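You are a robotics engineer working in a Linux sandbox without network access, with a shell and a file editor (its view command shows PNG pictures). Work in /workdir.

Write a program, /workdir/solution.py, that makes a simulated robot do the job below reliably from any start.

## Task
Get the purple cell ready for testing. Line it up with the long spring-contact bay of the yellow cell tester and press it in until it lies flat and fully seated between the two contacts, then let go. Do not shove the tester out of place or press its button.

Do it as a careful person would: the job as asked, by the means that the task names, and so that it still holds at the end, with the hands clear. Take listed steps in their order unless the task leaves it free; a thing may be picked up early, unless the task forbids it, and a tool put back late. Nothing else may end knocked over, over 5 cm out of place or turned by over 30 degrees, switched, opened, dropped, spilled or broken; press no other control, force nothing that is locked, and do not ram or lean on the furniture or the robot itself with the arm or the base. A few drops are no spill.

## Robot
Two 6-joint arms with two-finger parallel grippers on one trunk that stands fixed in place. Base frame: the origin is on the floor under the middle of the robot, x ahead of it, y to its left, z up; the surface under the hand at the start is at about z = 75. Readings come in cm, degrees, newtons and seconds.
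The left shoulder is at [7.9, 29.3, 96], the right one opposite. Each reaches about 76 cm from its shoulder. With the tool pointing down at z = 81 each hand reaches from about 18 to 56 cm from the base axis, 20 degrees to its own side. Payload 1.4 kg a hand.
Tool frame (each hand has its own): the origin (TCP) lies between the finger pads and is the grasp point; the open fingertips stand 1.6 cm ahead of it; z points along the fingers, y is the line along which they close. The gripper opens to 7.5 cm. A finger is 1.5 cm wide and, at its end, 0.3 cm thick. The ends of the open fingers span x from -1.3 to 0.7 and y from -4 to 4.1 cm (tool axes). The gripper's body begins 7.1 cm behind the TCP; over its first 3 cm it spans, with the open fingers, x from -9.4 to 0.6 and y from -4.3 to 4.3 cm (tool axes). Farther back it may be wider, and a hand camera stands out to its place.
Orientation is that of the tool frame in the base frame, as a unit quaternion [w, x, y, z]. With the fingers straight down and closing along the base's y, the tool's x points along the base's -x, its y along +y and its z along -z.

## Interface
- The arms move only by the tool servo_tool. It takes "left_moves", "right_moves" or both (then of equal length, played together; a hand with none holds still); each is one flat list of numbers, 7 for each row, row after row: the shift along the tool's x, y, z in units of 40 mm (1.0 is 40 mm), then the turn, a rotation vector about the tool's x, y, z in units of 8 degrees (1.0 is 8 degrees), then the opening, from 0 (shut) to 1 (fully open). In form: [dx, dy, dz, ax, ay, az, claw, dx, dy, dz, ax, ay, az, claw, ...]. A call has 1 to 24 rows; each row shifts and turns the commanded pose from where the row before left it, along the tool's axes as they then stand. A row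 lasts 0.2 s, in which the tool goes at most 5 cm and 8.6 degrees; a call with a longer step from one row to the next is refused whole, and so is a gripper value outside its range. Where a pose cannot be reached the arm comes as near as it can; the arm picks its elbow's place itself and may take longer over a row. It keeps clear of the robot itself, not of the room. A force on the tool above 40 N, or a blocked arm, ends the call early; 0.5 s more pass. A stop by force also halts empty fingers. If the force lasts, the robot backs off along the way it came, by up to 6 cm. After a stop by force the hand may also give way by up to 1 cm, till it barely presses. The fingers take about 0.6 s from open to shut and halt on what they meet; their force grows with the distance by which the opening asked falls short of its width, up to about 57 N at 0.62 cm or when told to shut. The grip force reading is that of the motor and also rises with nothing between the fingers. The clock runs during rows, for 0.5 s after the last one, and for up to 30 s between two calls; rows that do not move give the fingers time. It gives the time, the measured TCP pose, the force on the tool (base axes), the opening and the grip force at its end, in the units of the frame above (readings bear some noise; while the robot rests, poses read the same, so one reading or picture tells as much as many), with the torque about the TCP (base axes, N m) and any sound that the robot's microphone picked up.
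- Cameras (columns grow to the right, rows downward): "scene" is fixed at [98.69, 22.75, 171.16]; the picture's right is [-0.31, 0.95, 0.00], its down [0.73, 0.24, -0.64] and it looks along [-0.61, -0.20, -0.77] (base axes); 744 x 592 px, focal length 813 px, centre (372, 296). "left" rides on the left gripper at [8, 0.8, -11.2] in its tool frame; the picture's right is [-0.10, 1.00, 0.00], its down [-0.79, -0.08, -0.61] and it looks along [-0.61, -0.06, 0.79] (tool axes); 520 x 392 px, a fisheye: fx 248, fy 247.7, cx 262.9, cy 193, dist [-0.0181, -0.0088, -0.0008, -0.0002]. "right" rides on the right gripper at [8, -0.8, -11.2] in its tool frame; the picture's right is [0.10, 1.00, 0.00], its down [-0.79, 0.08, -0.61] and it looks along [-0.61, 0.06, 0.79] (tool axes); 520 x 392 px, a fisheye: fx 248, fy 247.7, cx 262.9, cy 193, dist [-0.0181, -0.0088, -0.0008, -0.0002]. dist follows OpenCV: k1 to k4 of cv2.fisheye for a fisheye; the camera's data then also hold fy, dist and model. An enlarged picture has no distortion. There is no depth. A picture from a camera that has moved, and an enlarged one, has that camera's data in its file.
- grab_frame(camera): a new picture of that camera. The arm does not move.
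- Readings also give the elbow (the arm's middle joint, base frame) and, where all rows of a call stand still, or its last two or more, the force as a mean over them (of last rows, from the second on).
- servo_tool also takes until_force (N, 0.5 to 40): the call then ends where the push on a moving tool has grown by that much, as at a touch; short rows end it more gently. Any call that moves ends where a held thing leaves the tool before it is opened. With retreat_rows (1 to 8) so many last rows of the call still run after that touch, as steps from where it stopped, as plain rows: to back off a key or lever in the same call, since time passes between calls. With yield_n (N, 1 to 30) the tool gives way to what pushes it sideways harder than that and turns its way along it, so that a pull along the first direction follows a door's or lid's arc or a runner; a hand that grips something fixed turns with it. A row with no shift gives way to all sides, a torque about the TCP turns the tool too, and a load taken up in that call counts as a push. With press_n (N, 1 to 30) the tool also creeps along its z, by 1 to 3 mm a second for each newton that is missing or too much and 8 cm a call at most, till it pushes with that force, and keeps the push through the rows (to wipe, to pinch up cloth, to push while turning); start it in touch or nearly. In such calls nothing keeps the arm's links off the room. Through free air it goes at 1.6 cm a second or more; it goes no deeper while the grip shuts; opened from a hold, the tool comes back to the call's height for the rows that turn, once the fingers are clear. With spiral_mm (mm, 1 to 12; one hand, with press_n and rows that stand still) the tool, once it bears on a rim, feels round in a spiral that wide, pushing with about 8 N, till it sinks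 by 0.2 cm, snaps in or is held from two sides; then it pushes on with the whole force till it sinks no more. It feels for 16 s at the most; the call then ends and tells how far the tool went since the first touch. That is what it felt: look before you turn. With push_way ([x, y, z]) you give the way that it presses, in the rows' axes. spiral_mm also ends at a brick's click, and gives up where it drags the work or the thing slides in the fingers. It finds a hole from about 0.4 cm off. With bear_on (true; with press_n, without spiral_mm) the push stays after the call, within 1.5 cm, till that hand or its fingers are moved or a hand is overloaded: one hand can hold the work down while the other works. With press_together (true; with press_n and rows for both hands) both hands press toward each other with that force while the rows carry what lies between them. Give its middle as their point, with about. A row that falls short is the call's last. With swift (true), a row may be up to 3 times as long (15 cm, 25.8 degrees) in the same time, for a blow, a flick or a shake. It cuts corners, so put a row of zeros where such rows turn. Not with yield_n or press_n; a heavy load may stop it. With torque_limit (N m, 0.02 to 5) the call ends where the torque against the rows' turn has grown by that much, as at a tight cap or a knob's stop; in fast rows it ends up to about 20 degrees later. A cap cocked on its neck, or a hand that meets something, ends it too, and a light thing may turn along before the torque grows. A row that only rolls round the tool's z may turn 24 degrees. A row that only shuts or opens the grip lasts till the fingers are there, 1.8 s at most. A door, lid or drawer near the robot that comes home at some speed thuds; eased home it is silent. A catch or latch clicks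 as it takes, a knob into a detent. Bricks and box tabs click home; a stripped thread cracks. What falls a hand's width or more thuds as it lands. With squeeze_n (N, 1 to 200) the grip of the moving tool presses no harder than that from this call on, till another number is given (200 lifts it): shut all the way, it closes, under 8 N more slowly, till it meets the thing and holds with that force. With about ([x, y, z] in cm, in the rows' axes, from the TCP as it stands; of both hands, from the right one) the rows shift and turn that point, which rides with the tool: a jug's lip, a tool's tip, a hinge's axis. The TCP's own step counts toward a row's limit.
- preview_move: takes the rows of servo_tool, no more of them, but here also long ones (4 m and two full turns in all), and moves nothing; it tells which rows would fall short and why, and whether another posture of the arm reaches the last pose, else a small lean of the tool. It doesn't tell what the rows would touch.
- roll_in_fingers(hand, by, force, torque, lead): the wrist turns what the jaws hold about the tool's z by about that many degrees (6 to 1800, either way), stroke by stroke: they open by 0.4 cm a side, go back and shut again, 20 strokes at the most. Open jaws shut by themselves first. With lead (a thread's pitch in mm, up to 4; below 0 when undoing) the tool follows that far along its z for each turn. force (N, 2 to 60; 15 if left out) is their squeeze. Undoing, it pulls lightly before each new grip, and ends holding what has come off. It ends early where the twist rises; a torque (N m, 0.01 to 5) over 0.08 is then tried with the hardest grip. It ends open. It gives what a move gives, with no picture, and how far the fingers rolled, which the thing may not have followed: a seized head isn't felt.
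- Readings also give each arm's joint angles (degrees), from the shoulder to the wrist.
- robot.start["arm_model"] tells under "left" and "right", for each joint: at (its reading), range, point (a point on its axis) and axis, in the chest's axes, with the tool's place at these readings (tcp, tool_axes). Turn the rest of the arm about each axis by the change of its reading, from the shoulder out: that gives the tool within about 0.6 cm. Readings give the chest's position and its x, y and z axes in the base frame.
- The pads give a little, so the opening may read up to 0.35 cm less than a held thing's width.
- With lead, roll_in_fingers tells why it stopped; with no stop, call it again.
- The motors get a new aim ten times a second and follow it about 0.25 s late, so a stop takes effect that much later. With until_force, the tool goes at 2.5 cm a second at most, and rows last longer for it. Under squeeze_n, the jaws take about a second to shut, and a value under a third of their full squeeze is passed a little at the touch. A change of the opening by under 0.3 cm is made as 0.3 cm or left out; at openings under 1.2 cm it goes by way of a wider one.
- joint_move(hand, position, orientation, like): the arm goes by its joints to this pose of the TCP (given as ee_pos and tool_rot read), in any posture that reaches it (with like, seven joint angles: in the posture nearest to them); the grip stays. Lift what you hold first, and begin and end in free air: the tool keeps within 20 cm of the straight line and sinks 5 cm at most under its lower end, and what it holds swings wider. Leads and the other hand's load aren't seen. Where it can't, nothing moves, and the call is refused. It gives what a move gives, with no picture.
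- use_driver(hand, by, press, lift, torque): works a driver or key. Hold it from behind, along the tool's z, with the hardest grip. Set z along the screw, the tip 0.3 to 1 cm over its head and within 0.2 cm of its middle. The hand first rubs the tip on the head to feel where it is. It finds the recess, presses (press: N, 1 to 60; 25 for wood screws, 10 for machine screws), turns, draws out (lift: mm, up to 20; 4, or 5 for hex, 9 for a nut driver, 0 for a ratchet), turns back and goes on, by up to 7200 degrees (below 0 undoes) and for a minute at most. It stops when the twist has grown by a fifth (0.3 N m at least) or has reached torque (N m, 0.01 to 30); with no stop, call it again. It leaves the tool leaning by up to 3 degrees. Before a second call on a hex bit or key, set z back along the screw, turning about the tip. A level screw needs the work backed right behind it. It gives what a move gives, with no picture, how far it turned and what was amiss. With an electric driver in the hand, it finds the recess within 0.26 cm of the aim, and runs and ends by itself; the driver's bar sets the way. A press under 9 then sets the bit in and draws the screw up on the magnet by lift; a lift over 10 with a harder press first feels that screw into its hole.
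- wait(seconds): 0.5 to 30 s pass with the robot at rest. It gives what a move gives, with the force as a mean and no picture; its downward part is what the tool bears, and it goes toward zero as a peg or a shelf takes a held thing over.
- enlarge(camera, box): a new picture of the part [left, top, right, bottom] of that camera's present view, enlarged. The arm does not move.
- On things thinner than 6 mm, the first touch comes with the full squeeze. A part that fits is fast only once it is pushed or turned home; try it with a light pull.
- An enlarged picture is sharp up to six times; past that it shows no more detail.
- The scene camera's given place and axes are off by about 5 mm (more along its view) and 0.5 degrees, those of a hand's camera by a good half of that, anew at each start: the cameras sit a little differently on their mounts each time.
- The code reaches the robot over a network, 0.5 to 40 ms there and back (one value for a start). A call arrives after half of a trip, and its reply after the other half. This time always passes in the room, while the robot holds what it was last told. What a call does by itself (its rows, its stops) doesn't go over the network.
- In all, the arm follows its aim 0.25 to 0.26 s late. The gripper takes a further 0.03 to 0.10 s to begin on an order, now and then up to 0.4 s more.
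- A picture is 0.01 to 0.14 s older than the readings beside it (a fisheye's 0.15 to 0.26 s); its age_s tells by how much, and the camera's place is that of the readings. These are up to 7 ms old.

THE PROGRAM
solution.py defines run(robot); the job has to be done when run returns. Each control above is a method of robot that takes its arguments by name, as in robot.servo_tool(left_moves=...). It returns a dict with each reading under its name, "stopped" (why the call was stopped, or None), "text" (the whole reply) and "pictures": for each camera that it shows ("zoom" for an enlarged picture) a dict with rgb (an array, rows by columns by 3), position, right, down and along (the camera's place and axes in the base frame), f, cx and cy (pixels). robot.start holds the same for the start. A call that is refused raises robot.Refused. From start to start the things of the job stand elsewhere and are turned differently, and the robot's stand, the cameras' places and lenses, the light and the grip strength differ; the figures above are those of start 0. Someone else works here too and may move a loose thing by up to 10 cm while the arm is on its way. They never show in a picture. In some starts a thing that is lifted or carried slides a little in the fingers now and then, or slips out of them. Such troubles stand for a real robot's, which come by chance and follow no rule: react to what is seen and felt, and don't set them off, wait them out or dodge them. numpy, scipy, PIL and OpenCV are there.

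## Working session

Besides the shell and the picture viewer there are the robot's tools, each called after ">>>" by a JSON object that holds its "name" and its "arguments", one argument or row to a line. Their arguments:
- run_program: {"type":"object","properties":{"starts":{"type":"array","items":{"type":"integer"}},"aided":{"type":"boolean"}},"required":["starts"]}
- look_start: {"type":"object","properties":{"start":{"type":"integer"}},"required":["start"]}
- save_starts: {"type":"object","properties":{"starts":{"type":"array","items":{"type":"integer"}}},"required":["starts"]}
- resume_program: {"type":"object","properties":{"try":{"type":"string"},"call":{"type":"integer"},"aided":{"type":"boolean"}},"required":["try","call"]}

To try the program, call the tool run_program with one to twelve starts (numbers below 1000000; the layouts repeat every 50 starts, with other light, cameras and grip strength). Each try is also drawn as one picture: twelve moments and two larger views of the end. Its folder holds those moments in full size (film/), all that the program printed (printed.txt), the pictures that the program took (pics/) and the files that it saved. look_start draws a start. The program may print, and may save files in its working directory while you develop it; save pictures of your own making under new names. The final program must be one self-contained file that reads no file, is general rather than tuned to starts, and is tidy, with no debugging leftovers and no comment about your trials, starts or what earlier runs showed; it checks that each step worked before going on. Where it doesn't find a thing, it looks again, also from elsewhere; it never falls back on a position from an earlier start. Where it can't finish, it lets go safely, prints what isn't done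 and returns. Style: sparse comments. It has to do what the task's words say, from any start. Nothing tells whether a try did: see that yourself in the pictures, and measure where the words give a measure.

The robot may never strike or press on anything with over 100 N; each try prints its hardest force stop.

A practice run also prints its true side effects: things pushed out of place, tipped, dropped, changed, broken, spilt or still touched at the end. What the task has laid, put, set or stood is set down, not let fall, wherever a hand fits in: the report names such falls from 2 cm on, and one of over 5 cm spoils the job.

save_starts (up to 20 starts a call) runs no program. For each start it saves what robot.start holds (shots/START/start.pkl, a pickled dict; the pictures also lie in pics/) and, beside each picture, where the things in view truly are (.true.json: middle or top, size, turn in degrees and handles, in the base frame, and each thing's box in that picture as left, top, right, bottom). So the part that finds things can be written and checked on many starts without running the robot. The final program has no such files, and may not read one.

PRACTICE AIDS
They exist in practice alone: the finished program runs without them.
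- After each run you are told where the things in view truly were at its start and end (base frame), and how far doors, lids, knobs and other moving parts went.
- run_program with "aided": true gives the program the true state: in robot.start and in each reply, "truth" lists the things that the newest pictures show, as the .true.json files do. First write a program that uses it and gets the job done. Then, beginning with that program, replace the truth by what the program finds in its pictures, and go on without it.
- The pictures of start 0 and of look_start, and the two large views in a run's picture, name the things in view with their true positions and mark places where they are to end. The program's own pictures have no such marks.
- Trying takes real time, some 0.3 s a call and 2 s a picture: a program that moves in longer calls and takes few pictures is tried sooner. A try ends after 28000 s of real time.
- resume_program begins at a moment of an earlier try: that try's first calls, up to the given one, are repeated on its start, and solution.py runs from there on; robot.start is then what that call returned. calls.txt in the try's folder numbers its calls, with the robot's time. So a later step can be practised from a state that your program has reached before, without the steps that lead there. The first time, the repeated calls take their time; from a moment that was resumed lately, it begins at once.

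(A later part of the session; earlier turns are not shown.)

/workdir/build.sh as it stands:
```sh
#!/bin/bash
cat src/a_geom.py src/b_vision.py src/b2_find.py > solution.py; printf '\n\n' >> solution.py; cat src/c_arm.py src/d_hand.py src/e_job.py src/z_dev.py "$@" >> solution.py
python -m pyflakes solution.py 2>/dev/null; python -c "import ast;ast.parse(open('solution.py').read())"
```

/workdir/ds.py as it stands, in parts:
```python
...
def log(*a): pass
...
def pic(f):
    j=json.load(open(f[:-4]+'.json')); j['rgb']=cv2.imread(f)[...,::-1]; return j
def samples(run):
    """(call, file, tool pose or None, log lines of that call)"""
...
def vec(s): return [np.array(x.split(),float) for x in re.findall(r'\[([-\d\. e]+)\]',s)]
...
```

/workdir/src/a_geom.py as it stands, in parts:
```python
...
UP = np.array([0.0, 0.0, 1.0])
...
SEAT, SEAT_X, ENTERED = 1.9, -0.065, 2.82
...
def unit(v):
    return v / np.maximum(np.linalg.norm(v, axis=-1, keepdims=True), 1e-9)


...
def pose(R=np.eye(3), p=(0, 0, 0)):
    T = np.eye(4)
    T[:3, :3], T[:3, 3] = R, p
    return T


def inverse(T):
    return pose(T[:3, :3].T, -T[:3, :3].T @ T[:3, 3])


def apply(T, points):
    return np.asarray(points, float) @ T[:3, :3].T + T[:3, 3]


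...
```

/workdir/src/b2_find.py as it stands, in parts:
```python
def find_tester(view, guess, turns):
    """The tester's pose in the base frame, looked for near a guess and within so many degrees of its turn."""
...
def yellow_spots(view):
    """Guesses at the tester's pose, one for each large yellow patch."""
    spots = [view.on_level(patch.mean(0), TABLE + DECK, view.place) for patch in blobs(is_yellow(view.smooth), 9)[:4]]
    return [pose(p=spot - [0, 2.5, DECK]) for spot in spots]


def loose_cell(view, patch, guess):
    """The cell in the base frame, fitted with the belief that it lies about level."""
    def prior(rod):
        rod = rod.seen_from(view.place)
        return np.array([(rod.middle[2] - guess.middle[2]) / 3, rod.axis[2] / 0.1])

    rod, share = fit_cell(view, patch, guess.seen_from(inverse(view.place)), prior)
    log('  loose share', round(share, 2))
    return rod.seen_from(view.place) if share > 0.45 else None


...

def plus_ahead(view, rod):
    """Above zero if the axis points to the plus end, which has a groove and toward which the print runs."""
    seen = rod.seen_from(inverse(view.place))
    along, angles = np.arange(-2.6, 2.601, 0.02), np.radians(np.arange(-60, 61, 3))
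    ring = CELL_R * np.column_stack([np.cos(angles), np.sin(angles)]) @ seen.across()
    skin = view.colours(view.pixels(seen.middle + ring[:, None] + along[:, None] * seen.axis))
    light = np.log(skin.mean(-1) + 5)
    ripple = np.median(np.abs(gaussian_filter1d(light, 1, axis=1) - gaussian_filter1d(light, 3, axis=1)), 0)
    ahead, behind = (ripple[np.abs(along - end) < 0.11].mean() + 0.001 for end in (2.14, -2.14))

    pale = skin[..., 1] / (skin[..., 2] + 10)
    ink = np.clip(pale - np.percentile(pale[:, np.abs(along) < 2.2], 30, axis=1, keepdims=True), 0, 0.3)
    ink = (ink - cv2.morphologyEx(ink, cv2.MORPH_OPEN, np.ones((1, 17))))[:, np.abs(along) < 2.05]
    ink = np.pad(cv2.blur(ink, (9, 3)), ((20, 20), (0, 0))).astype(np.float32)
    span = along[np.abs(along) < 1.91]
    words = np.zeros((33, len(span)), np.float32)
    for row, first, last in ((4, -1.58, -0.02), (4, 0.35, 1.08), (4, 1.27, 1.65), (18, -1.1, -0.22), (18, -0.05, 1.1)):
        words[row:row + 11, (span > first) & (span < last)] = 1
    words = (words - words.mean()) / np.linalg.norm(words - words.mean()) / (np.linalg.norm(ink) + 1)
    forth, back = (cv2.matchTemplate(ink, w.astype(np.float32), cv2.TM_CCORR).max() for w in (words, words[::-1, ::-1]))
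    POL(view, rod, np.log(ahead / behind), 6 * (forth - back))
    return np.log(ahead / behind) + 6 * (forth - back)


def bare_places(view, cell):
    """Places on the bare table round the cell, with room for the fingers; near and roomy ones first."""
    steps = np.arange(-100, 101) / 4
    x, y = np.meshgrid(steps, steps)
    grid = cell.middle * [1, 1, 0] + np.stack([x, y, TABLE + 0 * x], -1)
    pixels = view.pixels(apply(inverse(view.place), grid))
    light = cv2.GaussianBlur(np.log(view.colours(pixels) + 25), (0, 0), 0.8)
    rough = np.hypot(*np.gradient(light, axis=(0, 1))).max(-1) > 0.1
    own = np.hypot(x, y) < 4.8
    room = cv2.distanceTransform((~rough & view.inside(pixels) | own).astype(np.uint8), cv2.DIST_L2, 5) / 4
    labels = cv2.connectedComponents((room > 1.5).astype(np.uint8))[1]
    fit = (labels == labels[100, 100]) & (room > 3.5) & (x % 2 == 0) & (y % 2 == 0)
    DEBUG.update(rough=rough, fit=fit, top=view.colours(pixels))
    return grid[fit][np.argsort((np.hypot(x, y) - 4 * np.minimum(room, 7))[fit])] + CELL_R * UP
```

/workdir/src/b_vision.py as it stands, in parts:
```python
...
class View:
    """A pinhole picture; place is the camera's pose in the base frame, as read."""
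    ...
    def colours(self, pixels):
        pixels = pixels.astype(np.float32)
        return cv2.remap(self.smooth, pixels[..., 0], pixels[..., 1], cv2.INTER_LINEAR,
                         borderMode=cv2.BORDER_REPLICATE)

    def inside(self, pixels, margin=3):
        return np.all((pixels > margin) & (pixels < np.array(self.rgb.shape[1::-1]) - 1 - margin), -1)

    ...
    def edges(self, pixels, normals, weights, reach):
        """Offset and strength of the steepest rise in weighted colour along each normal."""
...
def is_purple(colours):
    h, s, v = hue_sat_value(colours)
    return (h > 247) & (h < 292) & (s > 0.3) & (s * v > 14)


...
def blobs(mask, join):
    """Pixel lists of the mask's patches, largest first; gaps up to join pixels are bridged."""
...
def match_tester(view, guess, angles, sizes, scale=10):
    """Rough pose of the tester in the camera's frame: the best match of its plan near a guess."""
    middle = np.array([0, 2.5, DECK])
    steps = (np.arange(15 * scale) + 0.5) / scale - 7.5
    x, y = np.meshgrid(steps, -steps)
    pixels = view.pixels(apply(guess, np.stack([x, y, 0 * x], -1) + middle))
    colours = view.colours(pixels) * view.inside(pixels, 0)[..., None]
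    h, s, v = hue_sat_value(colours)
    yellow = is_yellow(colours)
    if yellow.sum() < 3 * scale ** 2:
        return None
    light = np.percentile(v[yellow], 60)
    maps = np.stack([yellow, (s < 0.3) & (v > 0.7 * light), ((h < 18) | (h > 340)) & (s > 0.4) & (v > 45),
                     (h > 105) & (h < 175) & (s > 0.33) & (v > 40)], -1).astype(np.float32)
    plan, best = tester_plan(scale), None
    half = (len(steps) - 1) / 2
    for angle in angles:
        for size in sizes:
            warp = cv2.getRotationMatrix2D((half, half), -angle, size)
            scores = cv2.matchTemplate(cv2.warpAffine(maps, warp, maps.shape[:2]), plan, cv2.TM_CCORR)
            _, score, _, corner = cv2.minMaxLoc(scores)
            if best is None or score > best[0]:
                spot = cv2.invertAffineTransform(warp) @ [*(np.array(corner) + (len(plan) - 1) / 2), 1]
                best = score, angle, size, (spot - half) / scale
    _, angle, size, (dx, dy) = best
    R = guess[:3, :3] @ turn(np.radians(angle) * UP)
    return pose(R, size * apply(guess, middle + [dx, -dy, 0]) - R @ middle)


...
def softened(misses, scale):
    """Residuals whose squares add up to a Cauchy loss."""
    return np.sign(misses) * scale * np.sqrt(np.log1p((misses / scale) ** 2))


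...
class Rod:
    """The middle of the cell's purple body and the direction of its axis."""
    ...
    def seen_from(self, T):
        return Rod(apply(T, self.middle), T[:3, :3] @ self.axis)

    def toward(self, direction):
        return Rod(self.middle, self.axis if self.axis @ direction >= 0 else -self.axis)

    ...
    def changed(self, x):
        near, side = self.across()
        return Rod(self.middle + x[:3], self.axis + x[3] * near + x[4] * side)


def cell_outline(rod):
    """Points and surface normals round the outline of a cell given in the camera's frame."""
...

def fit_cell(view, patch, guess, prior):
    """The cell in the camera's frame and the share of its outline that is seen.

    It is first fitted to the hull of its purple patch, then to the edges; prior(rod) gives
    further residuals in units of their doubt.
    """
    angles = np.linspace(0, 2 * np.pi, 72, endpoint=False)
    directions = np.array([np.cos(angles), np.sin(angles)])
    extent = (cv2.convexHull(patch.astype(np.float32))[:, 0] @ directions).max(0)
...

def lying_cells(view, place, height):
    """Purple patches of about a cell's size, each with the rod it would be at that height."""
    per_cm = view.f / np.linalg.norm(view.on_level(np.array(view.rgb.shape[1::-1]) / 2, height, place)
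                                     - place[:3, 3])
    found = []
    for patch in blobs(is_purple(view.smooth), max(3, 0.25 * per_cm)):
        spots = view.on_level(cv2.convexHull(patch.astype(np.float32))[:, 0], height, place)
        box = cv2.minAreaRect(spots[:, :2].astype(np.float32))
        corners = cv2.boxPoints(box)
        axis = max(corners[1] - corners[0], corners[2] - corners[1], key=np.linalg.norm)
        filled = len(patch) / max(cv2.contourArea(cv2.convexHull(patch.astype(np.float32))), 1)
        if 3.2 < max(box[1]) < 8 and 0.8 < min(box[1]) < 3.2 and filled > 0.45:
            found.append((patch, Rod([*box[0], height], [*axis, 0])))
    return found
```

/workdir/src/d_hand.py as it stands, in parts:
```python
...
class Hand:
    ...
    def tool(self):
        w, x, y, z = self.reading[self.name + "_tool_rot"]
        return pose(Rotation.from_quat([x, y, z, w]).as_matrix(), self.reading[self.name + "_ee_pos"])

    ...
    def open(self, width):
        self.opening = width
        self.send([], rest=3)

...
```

View /workdir/pics/m.png

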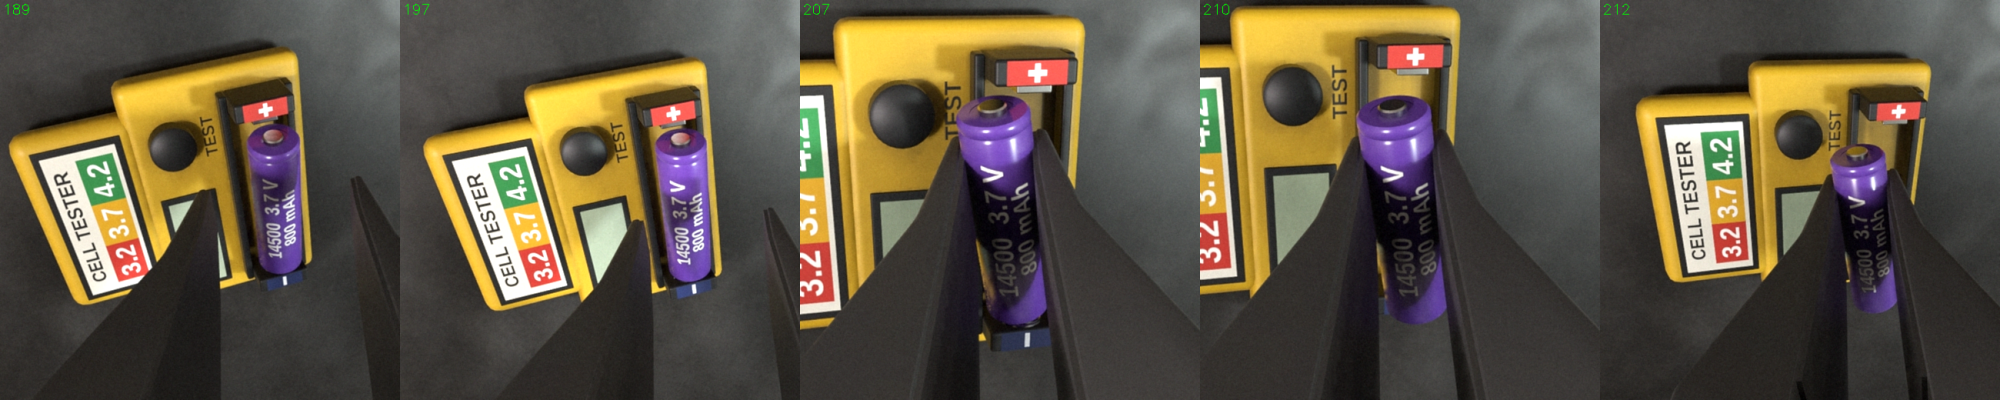

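```bash
cd /workdir && python - <<'EOF'
s=open('src/b_vision.py').read()
i,j=s.index('def fit_cell'),s.index('def lying_cells')
s=s[:i]+'''def fit_hull(view, patch, rod, prior):
    """The cell in the camera's frame, roughly, from the hull of its purple patch."""
    angles = np.linspace(0, 2 * np.pi, 72, endpoint=False)
    directions = np.array([np.cos(angles), np.sin(angles)])
    hull = cv2.convexHull(patch.astype(np.float32))[:, 0]
    extent, whole = (hull @ directions).max(0), view.inside(hull[(hull @ directions).argmax(0)], 1)
    per_cm = view.f / rod.middle[2]
    for scale in (0.5 * per_cm, 0.06 * per_cm):
        def misses(x):
            trial = rod.changed(x)
            off = (view.pixels(cell_outline(trial)[0]) @ directions).max(0) - extent
            return np.r_[softened(off * whole, scale), 0.3 * max(scale, 0.25 * per_cm) * prior(trial)]

        rod = rod.changed(least_squares(misses, np.zeros(5), method="lm", max_nfev=200).x)
    return rod


def fit_edges(view, rod, prior, reaches):
    """The cell in the camera's frame from its edges, and the share of its outline that agrees."""
    per_cm = view.f / rod.middle[2]
    for reach in reaches:
        reach = max(2.5, reach * per_cm)
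        points, outward = cell_outline(rod)
        pixels = view.pixels(points)
        normals = unit(view.pixels(points - 0.01 * outward) - pixels)
        offset, strength = view.edges(pixels, normals, np.tile([0.2, -1, 0.8], (len(pixels), 1)), reach)
        found = pixels + offset[:, None] * normals
        good = (strength > 1.5) & is_purple(view.colours((found + 3.5 * normals)[None]))[0]
        if good.sum() < 20:
            return rod, 0.0
        scale = max(0.7, reach / 6)

        def misses(x):
            trial = rod.changed(x)
            off = ((view.pixels(cell_outline(trial)[0]) - found) * normals).sum(1)
            return np.r_[softened(off * good, scale), 1.5 * scale * prior(trial)]

        fit = least_squares(misses, np.zeros(5), method="lm", max_nfev=200)
        rod = rod.changed(fit.x)
    agreeing = (good & (np.abs(fit.fun[:len(good)]) < 1.0)).reshape(2, -1)
    return rod, float(agreeing.mean() - 0.15 * (agreeing[:, 46:].sum(1) < 5).sum())


def fit_cell(view, patch, guess, side, doubts):
    """The cell in the base frame and the share of its outline that agrees.

    The doubts of the guess are those of its place lengthwise, to the side and upward, and of its
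    direction to the side and upward.
    """
    frame = np.array([guess.axis, side, np.cross(guess.axis, side)]) @ view.place[:3, :3]
    first = guess.seen_from(inverse(view.place))

    def prior(rod):
        return np.r_[frame @ (rod.middle - first.middle), frame[1:] @ rod.axis] / doubts

    fits = [fit_edges(view, fit_hull(view, patch, first, prior), prior, (0.14, 0.08, 0.05, 0.04)),
            fit_edges(view, first, prior, (0.3, 0.14, 0.08, 0.05, 0.04))]
    rod, share = max(fits, key=lambda fit: fit[1] - 0.003 * np.sum(prior(fit[0]) ** 2))
    return rod.seen_from(view.place).toward(guess.axis), share


'''+s[j:]
open('src/b_vision.py','w').write(s)

s=open('src/b2_find.py').read()
i,j=s.index('def loose_cell'),s.index('def plus_ahead')
s=s[:i]+'''def loose_cell(view, height):
    """The cell in the base frame, lying about level at about this height, or None."""
    for patch, guess in lying_cells(view, view.place, height):
        if view.inside(patch, 2).all():
            rod, share = fit_cell(view, patch, guess, np.cross(UP, guess.axis), (9, 9, 3, 1, 0.1))
            log('  loose share', round(share, 2))
            if share > 0.45:
                return rod
    return None


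def expected_cell(view, guess, side, doubts):
    """The cell in the base frame near a good guess, and the share of it seen; shade may split its patch."""
    rod = guess.seen_from(inverse(view.place))
    per_cm = view.f / rod.middle[2]
    line = view.pixels(rod.middle + np.outer(np.linspace(-2.2, 2.2, 12), rod.axis))
    patches = [patch for patch in blobs(is_purple(view.smooth), 0.2 * per_cm)
               if len(patch) > 0.08 * per_cm ** 2 and np.linalg.norm(line - patch.mean(0), axis=1).min() < 2 * per_cm]
    if sum(map(len, patches)) < 1.2 * per_cm ** 2:
        return guess, 0.0
    return fit_cell(view, np.vstack(patches), guess, unit(side - guess.axis * (side @ guess.axis)), doubts)


'''+s[j:]
s=s.replace('''    own = np.hypot(x, y) < 4.8
''','''    own = cv2.dilate((is_purple(colours) & (np.hypot(x, y) < 9)).astype(np.uint8), np.ones((11, 11))) > 0
''').replace("    light = cv2.GaussianBlur(np.log(view.colours(pixels) + 25)","    colours = view.colours(pixels)\n    light = cv2.GaussianBlur(np.log(colours + 25)")
s=s.replace("(labels == labels[100, 100])","(labels == np.bincount(labels[84:117, 84:117].ravel(), minlength=2)[1:].argmax() + 1)")
open('src/b2_find.py','w').write(s)
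EOF
./build.sh; cat > t9.py <<'EOF'
exec(open('/workdir/ds.py').read())
MOUNT={}
def tool_of(v,name='left'):
    k=1 if name=='left' else -1
    m=pose(Rotation.from_matrix(np.array([[-0.10*k,1,0],[-.79,-.08*k,-.61],[-.61,-.06*k,.79]]).T).as_matrix(),[8,.8*k,-11.2]); return v.place@inverse(m)
FREE=(0.6,0.25,0.6,0.04,0.15); TRACK=(0.015,0.1,0.4,0.03,0.15)
for run in sorted(sum([glob.glob(f'runs/{a}*') for a in sys.argv[1:]],[])):
    gauge=None; rows=[]; tester=None; name='left'
    for c,f,ls in samples(run):
        h=[l for l in ls if l.strip().startswith('held')]; at=[l for l in ls if l.startswith('at ')]
        if not h: gauge=None if not at else gauge; continue
        v=View(pic(f)); tool=tool_of(v); m,a=vec(h[0])[:2]
        if gauge is None: gauge=Rod([-.3,0,1.05],[np.sign(a[0]),0,0]); last=gauge
        if not at:
            r,s=expected_cell(v,gauge.seen_from(tool),tool[:3,1],FREE); gauge=last=r.seen_from(inverse(tool)); rows.append(f'  G{c} {gauge.middle} {gauge.axis[2]:.2f} s{s:.2f}'); continue
        true=vec(at[0])[3]; old=vec(at[0])[0]
        # tester pose from the logged numbers
        if 'tp' not in dir() or tp[0]!=run: 
            g=yellow_spots(v)[0]; T=find_tester(v,g,180); tp=(run,T)
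        T=find_tester(v,tp[1],0) if tp[1] is not None else None
        if T is None: T=find_tester(v,yellow_spots(v)[0],180)
        if T is None: continue
        tp=(run,T); o=[]
        for D,G in((FREE,last),(TRACK,Rod(last.middle*[0,1,1]+gauge.middle*[1,0,0],last.axis))):
            r,s=expected_cell(v,G.seen_from(tool),tool[:3,1],D); e=apply(inverse(T),r.middle)-[SEAT_X,0,0]-true; o+=[e[0],e[2],r.seen_from(inverse(tool)).axis[2],s]
        last=r.seen_from(inverse(tool))
        rows.append(np.r_[(old-true)[[0,2]],o,last.middle[2]-gauge.middle[2]])
    print(run); acc=[]
    for r in rows+['']:
        if isinstance(r,str):
            if acc: A=np.array(acc); print('    n',len(A),'mean',A.mean(0),'\n         sd  ',A.std(0)); acc=[]
            if r: print(r,end='')
        else: acc.append(r)
    print()
EOF
time python t9.py 013 014_start10 014_start4 014_start8 016
```

```text
runs/013_start0
  G22 [-0.29  0.08  1.08] -0.00 s0.51  G25 [-0.3   0.08  1.08] -0.00 s0.53    n 22 mean [ 0.06 -0.03  0.06 -0.03 -0.01  0.46  0.05 -0.02 -0.01  0.46 -0.  ] 
         sd   [0.01 0.04 0.01 0.04 0.01 0.04 0.01 0.03 0.01 0.04 0.01]

runs/014_start10
  G23 [-0.3   0.22  0.58] -0.02 s0.62  G26 [-0.31  0.22  0.89] -0.01 s0.72    n 7 mean [ 0.06 -0.04  0.06 -0.04  0.05  0.61  0.04 -0.03  0.05  0.6   0.35] 
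         sd   [0.04 0.08 0.04 0.08 0.01 0.05 0.03 0.03 0.   0.05 0.01]

runs/014_start4
  G22 [0.   0.1  0.93] 0.07 s0.68  G25 [-0.01  0.1   0.96] 0.06 s0.66    n 8 mean [ 0.06 -0.03  0.05 -0.03  0.03  0.64  0.06 -0.05  0.03  0.65  0.22] 
         sd   [0.03 0.05 0.03 0.05 0.01 0.04 0.02 0.06 0.01 0.04 0.02]

runs/014_start8
  G20 [-0.67 -0.27  0.36] -0.01 s0.59  G23 [-0.67 -0.27  0.37] -0.01 s0.60    n 15 mean [-0.01 -0.01 -0.01 -0.01 -0.06  0.51 -0.04  0.03 -0.05  0.51 -0.03] 
         sd   [0.03 0.03 0.03 0.03 0.03 0.05 0.03 0.03 0.03 0.05 0.02]

runs/016_start1
  G21 [-0.08 -0.04  0.88] 0.02 s0.62  G24 [-0.1  -0.04  0.91] 0.01 s0.64  G26 [-0.06 -0.03  0.89] 0.00 s0.58  G62 [-0.17  0.09  0.88] 0.01 s0.60  G65 [-0.17  0.09  0.87] 0.00 s0.59    n 7 mean [ 0.03 -0.1   0.03 -0.1   0.01  0.52  0.07 -0.03  0.    0.52  0.01] 
         sd   [0.03 0.05 0.03 0.05 0.01 0.03 0.02 0.03 0.   0.03 0.01]

runs/016_start23
  G23 [-0.65 -0.04  1.13] 0.14 s0.51  G49 [-0.01 -0.    1.09] 0.00 s0.59  G52 [-0.01 -0.    1.08] 0.00 s0.59  G54 [-0.   -0.    1.07] -0.00 s0.59  G83 [-0.54 -0.04  0.96] 0.01 s0.63  G86 [-0.54 -0.03  0.94] 0.01 s0.61    n 5 mean [-0.   -0.12 -0.   -0.12 -0.02  0.56  0.05 -0.04 -0.04  0.53  0.17] 
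         sd   [0.01 0.03 0.02 0.03 0.01 0.04 0.01 0.04 0.   0.05 0.  ]

runs/016_start27
  G20 [-0.33 -0.03  0.7 ] -0.01 s0.60  G23 [-0.36 -0.03  0.87] 0.01 s0.55  G25 [-0.27 -0.03  0.69] -0.02 s0.59  G78 [-0.49  0.16  1.04] 0.01 s0.66  G81 [-0.48  0.17  1.03] 0.01 s0.63    n 3 mean [ 0.19 -0.51  0.21 -0.36 -0.24  0.5  -0.04 -0.06 -0.02  0.41  0.06] 
         sd   [0.76 0.49 0.41 0.4  0.33 0.1  0.04 0.1  0.02 0.2  0.02]
  G90 [-0.48  0.17  1.03] 0.01 s0.00
runs/016_start3
  G19 [-0.3   0.17  1.41] 0.00 s0.58  G22 [-0.29  0.18  1.38] -0.00 s0.57    n 8 mean [ 0.03 -0.06  0.03 -0.06  0.01  0.55  0.06 -0.01 -0.    0.54  0.  ] 
         sd   [0.03 0.04 0.03 0.04 0.   0.06 0.02 0.04 0.   0.06 0.01]

runs/016_start36
  G19 [-0.27 -0.02  0.97] 0.01 s0.65  G22 [-0.29 -0.03  1.76] 0.14 s0.65  G24 [-0.23 -0.03  1.64] 0.15 s0.70  G59 [-0.62  0.2   0.61] 0.01 s0.53  G62 [-0.61  0.2   0.58] 0.01 s0.56    n 60 mean [-0.16 -0.27 -0.13 -0.22  0.04  0.55 -0.01 -0.01 -0.    0.53  0.02] 
         sd   [0.09 0.16 0.08 0.13 0.04 0.04 0.03 0.03 0.02 0.04 0.04]
  G207 [-0.5   0.17  0.59] 0.04 s0.42  G210 [-0.49  0.18  0.58] 0.03 s0.54    n 8 mean [-0.02 -0.08 -0.02 -0.09  0.03  0.44  0.   -0.05  0.02  0.44 -0.  ] 
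         sd   [0.02 0.04 0.02 0.04 0.   0.03 0.02 0.03 0.   0.03 0.01]

runs/016_start5
  G20 [-0.1  -0.01  0.48] 0.00 s0.61  G23 [-0.09 -0.    0.46] -0.00 s0.62    n 5 mean [ 0.04 -0.    0.04 -0.   -0.01  0.51  0.04  0.   -0.01  0.51 -0.01] 
         sd   [0.05 0.07 0.05 0.08 0.01 0.01 0.04 0.03 0.   0.02 0.01]

real	0m58.582s
user	0m58.665s
sys	0m0.172s
```

```bash
cd /workdir; ls; wc -l src/*; cat build.sh; cat src/a_geom.py src/b_vision.py
```

```text
body.py
build.sh
cal.pkl
calib.py
ds.py
exp_lib.py
kin.py
lg.sh
mont.py
mot.py
pics
runs
shots
solution.py
src
start0
t1.py
t2.py
t3.py
t4.py
t5.py
t6.py
t7.py
t8.py
t9.py
tabulate_starts.py
util.py
   77 src/a_geom.py
   84 src/b2_find.py
  317 src/b_vision.py
   79 src/c_arm.py
  162 src/d_hand.py
  419 src/e_job.py
   58 src/z_dev.py
 1196 total
#!/bin/bash
cat src/a_geom.py src/b_vision.py src/b2_find.py > solution.py; printf '\n\n' >> solution.py; cat src/c_arm.py src/d_hand.py src/e_job.py src/z_dev.py "$@" >> solution.py
python -m pyflakes solution.py 2>/dev/null; python -c "import ast;ast.parse(open('solution.py').read())"
"""Seat the purple cell in the bay of the yellow tester, plus end to the plus contact.

Lengths are in cm. The tester's frame has its origin on the table under the middle of the
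bay, x toward the plus post and y toward the label.
"""
import cv2
import numpy as np
from scipy.ndimage import gaussian_filter1d
from scipy.optimize import least_squares
from scipy.spatial.transform import Rotation

UP = np.array([0.0, 0.0, 1.0])
TABLE = 75.0
DECK, RAIL, POST = 1.2, 1.64, 2.5
CELL_R, CELL_HALF, CELL_ROUND, NUB = 0.70, 2.435, 0.08, 0.13
SEAT, SEAT_X, ENTERED = 1.9, -0.065, 2.82
CARRY = 4.9
ALL, PLANE, WRIST = (0, 1, 2, 3, 4, 5), (1, 2, 3), (3, 4, 5)


class Trouble(Exception):
    """A step did not work out."""


# ---------------------------------------------------------------- geometry

def unit(v):
    return v / np.maximum(np.linalg.norm(v, axis=-1, keepdims=True), 1e-9)


def turn(vector):
    return cv2.Rodrigues(np.asarray(vector, float))[0]


def turn_vector(R):
    return Rotation.from_matrix(R).as_rotvec()


def turn_onto(a, b):
    n = np.cross(a, b)
    return turn(unit(n) * np.arctan2(np.linalg.norm(n), a @ b))


def pose(R=np.eye(3), p=(0, 0, 0)):
    T = np.eye(4)
    T[:3, :3], T[:3, 3] = R, p
    return T


def inverse(T):
    return pose(T[:3, :3].T, -T[:3, :3].T @ T[:3, 3])


def apply(T, points):
    return np.asarray(points, float) @ T[:3, :3].T + T[:3, 3]


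def shifted(T, by):
    return pose(T[:3, :3], T[:3, 3] + by)


def gap(A, B):
    """Shift and rotation vector from pose A to pose B."""
    return np.r_[B[:3, 3] - A[:3, 3], turn_vector(B[:3, :3] @ A[:3, :3].T)]


def moved(T, twist):
    return pose(turn(twist[3:]) @ T[:3, :3], T[:3, 3] + twist[:3])


def facing(axis, roll=0.0, pitch=0.0):
    """Tool pointing down with its x along the level axis, then rolled about that and pitched."""
    x = unit(np.array([axis[0], axis[1], 0.0]))
    R = np.column_stack([x, np.cross(-UP, x), -UP])
    return R @ turn([np.radians(roll), 0, 0]) @ turn([0, np.radians(pitch), 0])


# ---------------------------------------------------------------- pictures

class View:
    """A pinhole picture; place is the camera's pose in the base frame, as read."""

    def __init__(self, picture):
        self.rgb = np.ascontiguousarray(picture["rgb"], dtype=np.uint8)
        self.f, self.centre = picture["f"], np.array([picture["cx"], picture["cy"]]) - 0.5
        self.place = camera_pose(picture)
        self.smooth = cv2.GaussianBlur(self.rgb.astype(np.float32), (0, 0), 1.0)

    def pixels(self, points):
        return self.centre + self.f * points[..., :2] / points[..., 2:]

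    def rays(self, pixels):
        return unit(np.concatenate([(pixels - self.centre) / self.f,
                                    np.ones(pixels.shape[:-1] + (1,))], -1))

    def colours(self, pixels):
        pixels = pixels.astype(np.float32)
        return cv2.remap(self.smooth, pixels[..., 0], pixels[..., 1], cv2.INTER_LINEAR,
                         borderMode=cv2.BORDER_REPLICATE)

    def inside(self, pixels, margin=3):
        return np.all((pixels > margin) & (pixels < np.array(self.rgb.shape[1::-1]) - 1 - margin), -1)

    def on_level(self, pixels, height, place):
        rays = self.rays(pixels) @ place[:3, :3].T
        return place[:3, 3] + rays * ((height - place[2, 3]) / np.minimum(rays[..., 2:], -0.05))

    def edges(self, pixels, normals, weights, reach):
        """Offset and strength of the steepest rise in weighted colour along each normal."""
        steps = np.arange(-reach - 3, reach + 3.1, 0.5)
        line = pixels[:, None] + steps[:, None] * normals[:, None]
        side = np.stack([-normals[:, 1], normals[:, 0]], -1)[:, None]
        colours = sum(self.colours(line + k * side) for k in (-2, 0, 2)) / 3
        slope = 2 * gaussian_filter1d((colours * weights[:, None]).sum(-1), 1.5, axis=1, order=1)
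        slope, steps = slope[:, 5:-5], steps[5:-5]
        peak = np.clip(slope.argmax(1), 1, len(steps) - 2)
        a, b, c = (slope[np.arange(len(peak)), peak + k] for k in (-1, 0, 1))
        offset = steps[peak] + 0.5 * np.clip(0.5 * (a - c) / np.minimum(a - 2 * b + c, -1e-6), -1, 1)
        return offset, np.where((np.abs(offset) < reach) & self.inside(pixels), b, 0)


def camera_pose(picture):
    axes = np.column_stack([picture["right"], picture["down"], picture["along"]])
    return pose(Rotation.from_matrix(axes).as_matrix(), picture["position"])


def raw_pixels(picture, points):
    """Where points in a camera's own frame lie in its unenlarged picture."""
    across = np.maximum(np.hypot(points[:, 0], points[:, 1]), 1e-9)
    angle = np.arctan2(across, points[:, 2])
    if picture.get("model") == "fisheye":
        radius = angle * (1 + sum(k * angle ** (2 * i + 2) for i, k in enumerate(picture["dist"])))
    else:
        radius = np.tan(np.minimum(angle, 1.4))
    return [picture["cx"], picture["cy"]] + picture["f"] * points[:, :2] * (radius / across)[:, None]


def hue_sat_value(colours):
    hsv = cv2.cvtColor(colours.astype(np.float32), cv2.COLOR_RGB2HSV)
    return hsv[..., 0], hsv[..., 1], hsv[..., 2]


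def is_purple(colours):
    h, s, v = hue_sat_value(colours)
    return (h > 247) & (h < 292) & (s > 0.3) & (s * v > 14)


def is_yellow(colours):
    h, s, v = hue_sat_value(colours)
    return (h > 30) & (h < 64) & (s > 0.48) & (v > 45)


def blobs(mask, join):
    """Pixel lists of the mask's patches, largest first; gaps up to join pixels are bridged."""
    mask = cv2.morphologyEx(mask.astype(np.uint8), cv2.MORPH_OPEN, np.ones((2, 2), np.uint8)) & mask
    size = int(join) | 1
    joined = cv2.dilate(mask, cv2.getStructuringElement(cv2.MORPH_ELLIPSE, (size, size)))
    count, labels = cv2.connectedComponents(joined)
    labels = labels * mask
    sizes = np.bincount(labels.ravel(), minlength=count)
    return [np.argwhere(labels == i)[:, ::-1].astype(float)
            for i in np.argsort(-sizes[1:])[:12] + 1 if sizes[i] >= 25]


# ---------------------------------------------------------------- the tester

def tester_edges(eye):
    """Points on the tester's sharp edges, their directions, and the colour that rises to their left."""
    lines = []

    def box(x0, x1, y0, y1, z, weights, sides="brtl", spacing=0.12):
        corners = [(x0, y0, z), (x1, y0, z), (x1, y1, z), (x0, y1, z)]
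        lines.extend((corners[i], corners[(i + 1) % 4], weights, spacing)
                     for i in range(4) if "brtl"[i] in sides)

    bright, black = (0.3, 0.4, 0.3), (-0.5, -0.5, 0)
    box(-2.4, 2.4, 4.0, 6.0, 1.26, bright)
    box(-2.6, 2.6, 3.8, 6.2, 1.22, black)
    box(-2.16, -0.72, 4.125, 5.125, 1.26, (0, -0.5, -0.5), "btl")
    box(-0.72, 0.72, 4.125, 5.125, 1.26, (0, 0, -1), "bt")
    box(0.72, 2.16, 4.125, 5.125, 1.26, (-0.6, 0, -0.4))
    box(-3.1, 0.1, 1.7, 3.0, 1.26, bright)
    box(-3.3, 0.3, 1.5, 3.2, 1.22, black)
    box(2.71, 3.19, -0.6, 0.6, POST, (1, -1, 0), spacing=0.05)
    box(-3.19, -2.71, -0.6, 0.6, POST, (-1, 0, 1), "bt", 0.05)
    box(-3.135, -2.765, -0.06, 0.06, POST, (0.5, 0.5, 0), spacing=0.04)
    box(2.765, 3.135, -0.06, 0.06, POST, (0, 0.5, 0.5), "lr", 0.04)
    box(2.89, 3.01, -0.185, 0.185, POST, (0, 0.5, 0.5), "bt", 0.04)
    for low, high in ((0.81, 1.04), (-1.04, -0.81)):
        box(-2.5, 2.5, low, high, DECK if eye[1] < low else RAIL, black, "b", 0.2)
        box(-2.5, 2.5, low, high, DECK if eye[1] > high else RAIL, black, "t", 0.2)
    out = []
    for a, b, weights, spacing in lines:
        a, b = np.array(a), np.array(b)
        shares = np.linspace(0, 1, max(2, int(np.linalg.norm(b - a) / spacing)) + 2)[1:-1]
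        out += [(a + s * (b - a), unit(b - a), weights) for s in shares]
    return [np.array(column, float) for column in zip(*out)]


def tester_plan(scale):
    """Top view of the tester, 9 cm square about (0, 2.5), as maps of yellow, pale, red and green."""
    plan = np.zeros((9 * scale, 9 * scale, 4), np.float32)
    for x0, x1, y0, y1, colour in (
            (-3.8, 3.8, -1.5, 3.7, 0), (-3, 3, 3.7, 6.6, 0), (-2.6, 2.6, 3.8, 6.2, None),
            (-2.4, 2.4, 4, 6, 1), (-2.16, -0.72, 4.1, 5.1, 2), (-0.72, 0.72, 4.1, 5.1, 0),
            (0.72, 2.16, 4.1, 5.1, 3), (-3.3, 0.3, 1.5, 3.2, None), (-3.1, 0.1, 1.7, 3, 1),
            (1.4, 2.6, 1.9, 3.1, None), (-3.2, 3.2, -1.05, 1.05, None), (-2.6, 2.6, -0.75, 0.75, 0)):
        patch = plan[round((7 - y1) * scale):round((7 - y0) * scale),
                     round((x0 + 4.5) * scale):round((x1 + 4.5) * scale)]
        patch[:] = 0 if colour is None else np.eye(4)[colour]
    return plan - plan.mean((0, 1))


def match_tester(view, guess, angles, sizes, scale=10):
    """Rough pose of the tester in the camera's frame: the best match of its plan near a guess."""
    middle = np.array([0, 2.5, DECK])
    steps = (np.arange(15 * scale) + 0.5) / scale - 7.5
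    x, y = np.meshgrid(steps, -steps)
    pixels = view.pixels(apply(guess, np.stack([x, y, 0 * x], -1) + middle))
    colours = view.colours(pixels) * view.inside(pixels, 0)[..., None]
    h, s, v = hue_sat_value(colours)
    yellow = is_yellow(colours)
    if yellow.sum() < 3 * scale ** 2:
        return None
    light = np.percentile(v[yellow], 60)
    maps = np.stack([yellow, (s < 0.3) & (v > 0.7 * light), ((h < 18) | (h > 340)) & (s > 0.4) & (v > 45),
                     (h > 105) & (h < 175) & (s > 0.33) & (v > 40)], -1).astype(np.float32)
    plan, best = tester_plan(scale), None
    half = (len(steps) - 1) / 2
    for angle in angles:
        for size in sizes:
            warp = cv2.getRotationMatrix2D((half, half), -angle, size)
            scores = cv2.matchTemplate(cv2.warpAffine(maps, warp, maps.shape[:2]), plan, cv2.TM_CCORR)
            _, score, _, corner = cv2.minMaxLoc(scores)
            if best is None or score > best[0]:
                spot = cv2.invertAffineTransform(warp) @ [*(np.array(corner) + (len(plan) - 1) / 2), 1]
                best = score, angle, size, (spot - half) / scale
    _, angle, size, (dx, dy) = best
    R = guess[:3, :3] @ turn(np.radians(angle) * UP)
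    return pose(R, size * apply(guess, middle + [dx, -dy, 0]) - R @ middle)


def fit_tester(view, guess, tilt_doubt):
    """Pose of the tester in the camera's frame from its edges, and how many of them agree."""
    T, per_cm = guess, view.f / guess[2, 3]
    for reach in (0.3, 0.2, 0.12, 0.06, 0.04, 0.03):
        reach = max(2.5, reach * per_cm)
        points, directions, weights = tester_edges(inverse(T)[:3, 3])
        pixels = view.pixels(apply(T, points))
        along = unit(view.pixels(apply(T, points + 0.01 * directions)) - pixels)
        normals = np.stack([along[:, 1], -along[:, 0]], -1)
        offset, strength = view.edges(pixels, normals, weights, reach)
        good = strength > max(3.0, 0.15 * np.percentile(strength, 90))
        if good.sum() < 30:
            return T, 0
        points, normals, found = points[good], normals[good], (pixels + offset[:, None] * normals)[good]
        scale = max(0.5, reach / 6)

        def misses(x):
            trial = T @ pose(turn(x[3:]), x[:3])
            off = ((view.pixels(apply(trial, points)) - found) * normals).sum(1)
            return np.r_[softened(off, scale), scale * (guess[:3, 2] @ trial[:3, :2]) / np.radians(tilt_doubt)]

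        fit = least_squares(misses, np.zeros(6), method="lm", x_scale=[1, 1, 1, 0.2, 0.2, 0.2], max_nfev=150)
        T = T @ pose(turn(fit.x[3:]), fit.x[:3])
    return T, int((np.abs(fit.fun[:-2]) < 0.65).sum())


def softened(misses, scale):
    """Residuals whose squares add up to a Cauchy loss."""
    return np.sign(misses) * scale * np.sqrt(np.log1p((misses / scale) ** 2))


# ---------------------------------------------------------------- the cell

class Rod:
    """The middle of the cell's purple body and the direction of its axis."""

    def __init__(self, middle, axis):
        self.middle, self.axis = np.asarray(middle, float), unit(np.asarray(axis, float))

    def seen_from(self, T):
        return Rod(apply(T, self.middle), T[:3, :3] @ self.axis)

    def toward(self, direction):
        return Rod(self.middle, self.axis if self.axis @ direction >= 0 else -self.axis)

    def across(self):
        """Unit vectors across the axis: toward the frame's origin, and to the side."""
        near = unit(self.axis * (self.middle @ self.axis) - self.middle)
        return near, np.cross(self.axis, near)

    def changed(self, x):
        near, side = self.across()
        return Rod(self.middle + x[:3], self.axis + x[3] * near + x[4] * side)


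def cell_outline(rod):
    """Points and surface normals round the outline of a cell given in the camera's frame."""
    near, side = rod.across()
    limb = np.arccos(min(0.9, CELL_R / max(-(rod.middle @ near), 1e-6)))
    inner_half, inner_r = CELL_HALF - CELL_ROUND, CELL_R - CELL_ROUND
    points, normals = [], []
    for sign in (-1, 1):
        normal = np.cos(limb) * near + sign * np.sin(limb) * side
        points.append(rod.middle + np.outer(np.linspace(-2.25, 2.25, 46), rod.axis) + CELL_R * normal)
        normals.append(np.tile(normal, (46, 1)))
        end, out = rod.middle + sign * inner_half * rod.axis, sign * rod.axis
        angles = np.linspace(-limb, limb, 32) if end @ out > 0 else np.linspace(limb, 2 * np.pi - limb, 32)
        radial = np.outer(np.cos(angles[1:-1]), near) + np.outer(np.sin(angles[1:-1]), side)
        rim = end + inner_r * radial
        normal = unit(radial * abs(end @ out) + np.outer(np.abs((rim * radial).sum(1) + CELL_ROUND), out))
        points.append(rim + CELL_ROUND * normal)
        normals.append(normal)
    return np.vstack(points), np.vstack(normals)


def fit_hull(view, patch, rod, prior):
    """The cell in the camera's frame, roughly, from the hull of its purple patch."""
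    angles = np.linspace(0, 2 * np.pi, 72, endpoint=False)
    directions = np.array([np.cos(angles), np.sin(angles)])
    hull = cv2.convexHull(patch.astype(np.float32))[:, 0]
    extent, whole = (hull @ directions).max(0), view.inside(hull[(hull @ directions).argmax(0)], 1)
    per_cm = view.f / rod.middle[2]
    for scale in (0.5 * per_cm, 0.06 * per_cm):
        def misses(x):
            trial = rod.changed(x)
            off = (view.pixels(cell_outline(trial)[0]) @ directions).max(0) - extent
            return np.r_[softened(off * whole, scale), 0.3 * max(scale, 0.25 * per_cm) * prior(trial)]

        rod = rod.changed(least_squares(misses, np.zeros(5), method="lm", max_nfev=200).x)
    return rod


def fit_edges(view, rod, prior, reaches):
    """The cell in the camera's frame from its edges, and the share of its outline that agrees."""
    per_cm = view.f / rod.middle[2]
    for reach in reaches:
        reach = max(2.5, reach * per_cm)
        points, outward = cell_outline(rod)
        pixels = view.pixels(points)
        normals = unit(view.pixels(points - 0.01 * outward) - pixels)
        offset, strength = view.edges(pixels, normals, np.tile([0.2, -1, 0.8], (len(pixels), 1)), reach)
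        found = pixels + offset[:, None] * normals
        good = (strength > 1.5) & is_purple(view.colours((found + 3.5 * normals)[None]))[0]
        if good.sum() < 20:
            return rod, 0.0
        scale = max(0.7, reach / 6)

        def misses(x):
            trial = rod.changed(x)
            off = ((view.pixels(cell_outline(trial)[0]) - found) * normals).sum(1)
            return np.r_[softened(off * good, scale), 1.5 * scale * prior(trial)]

        fit = least_squares(misses, np.zeros(5), method="lm", max_nfev=200)
        rod = rod.changed(fit.x)
    agreeing = (good & (np.abs(fit.fun[:len(good)]) < 1.0)).reshape(2, -1)
    return rod, float(agreeing.mean() - 0.15 * (agreeing[:, 46:].sum(1) < 5).sum())


def fit_cell(view, patch, guess, side, doubts):
    """The cell in the base frame and the share of its outline that agrees.

    The doubts of the guess are those of its place lengthwise, to the side and upward, and of its
    direction to the side and upward.
    """
    frame = np.array([guess.axis, side, np.cross(guess.axis, side)]) @ view.place[:3, :3]
    first = guess.seen_from(inverse(view.place))

    def prior(rod):
        return np.r_[frame @ (rod.middle - first.middle), frame[1:] @ rod.axis] / doubts

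    fits = [fit_edges(view, fit_hull(view, patch, first, prior), prior, (0.14, 0.08, 0.05, 0.04)),
            fit_edges(view, first, prior, (0.3, 0.14, 0.08, 0.05, 0.04))]
    rod, share = max(fits, key=lambda fit: fit[1] - 0.003 * np.sum(prior(fit[0]) ** 2))
    return rod.seen_from(view.place).toward(guess.axis), share


def lying_cells(view, place, height):
    """Purple patches of about a cell's size, each with the rod it would be at that height."""
    per_cm = view.f / np.linalg.norm(view.on_level(np.array(view.rgb.shape[1::-1]) / 2, height, place)
                                     - place[:3, 3])
    found = []
    for patch in blobs(is_purple(view.smooth), max(3, 0.25 * per_cm)):
        spots = view.on_level(cv2.convexHull(patch.astype(np.float32))[:, 0], height, place)
        box = cv2.minAreaRect(spots[:, :2].astype(np.float32))
        corners = cv2.boxPoints(box)
        axis = max(corners[1] - corners[0], corners[2] - corners[1], key=np.linalg.norm)
        filled = len(patch) / max(cv2.contourArea(cv2.convexHull(patch.astype(np.float32))), 1)
        if 3.2 < max(box[1]) < 8 and 0.8 < min(box[1]) < 3.2 and filled > 0.45:
            found.append((patch, Rod([*box[0], height], [*axis, 0])))
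    return found
```

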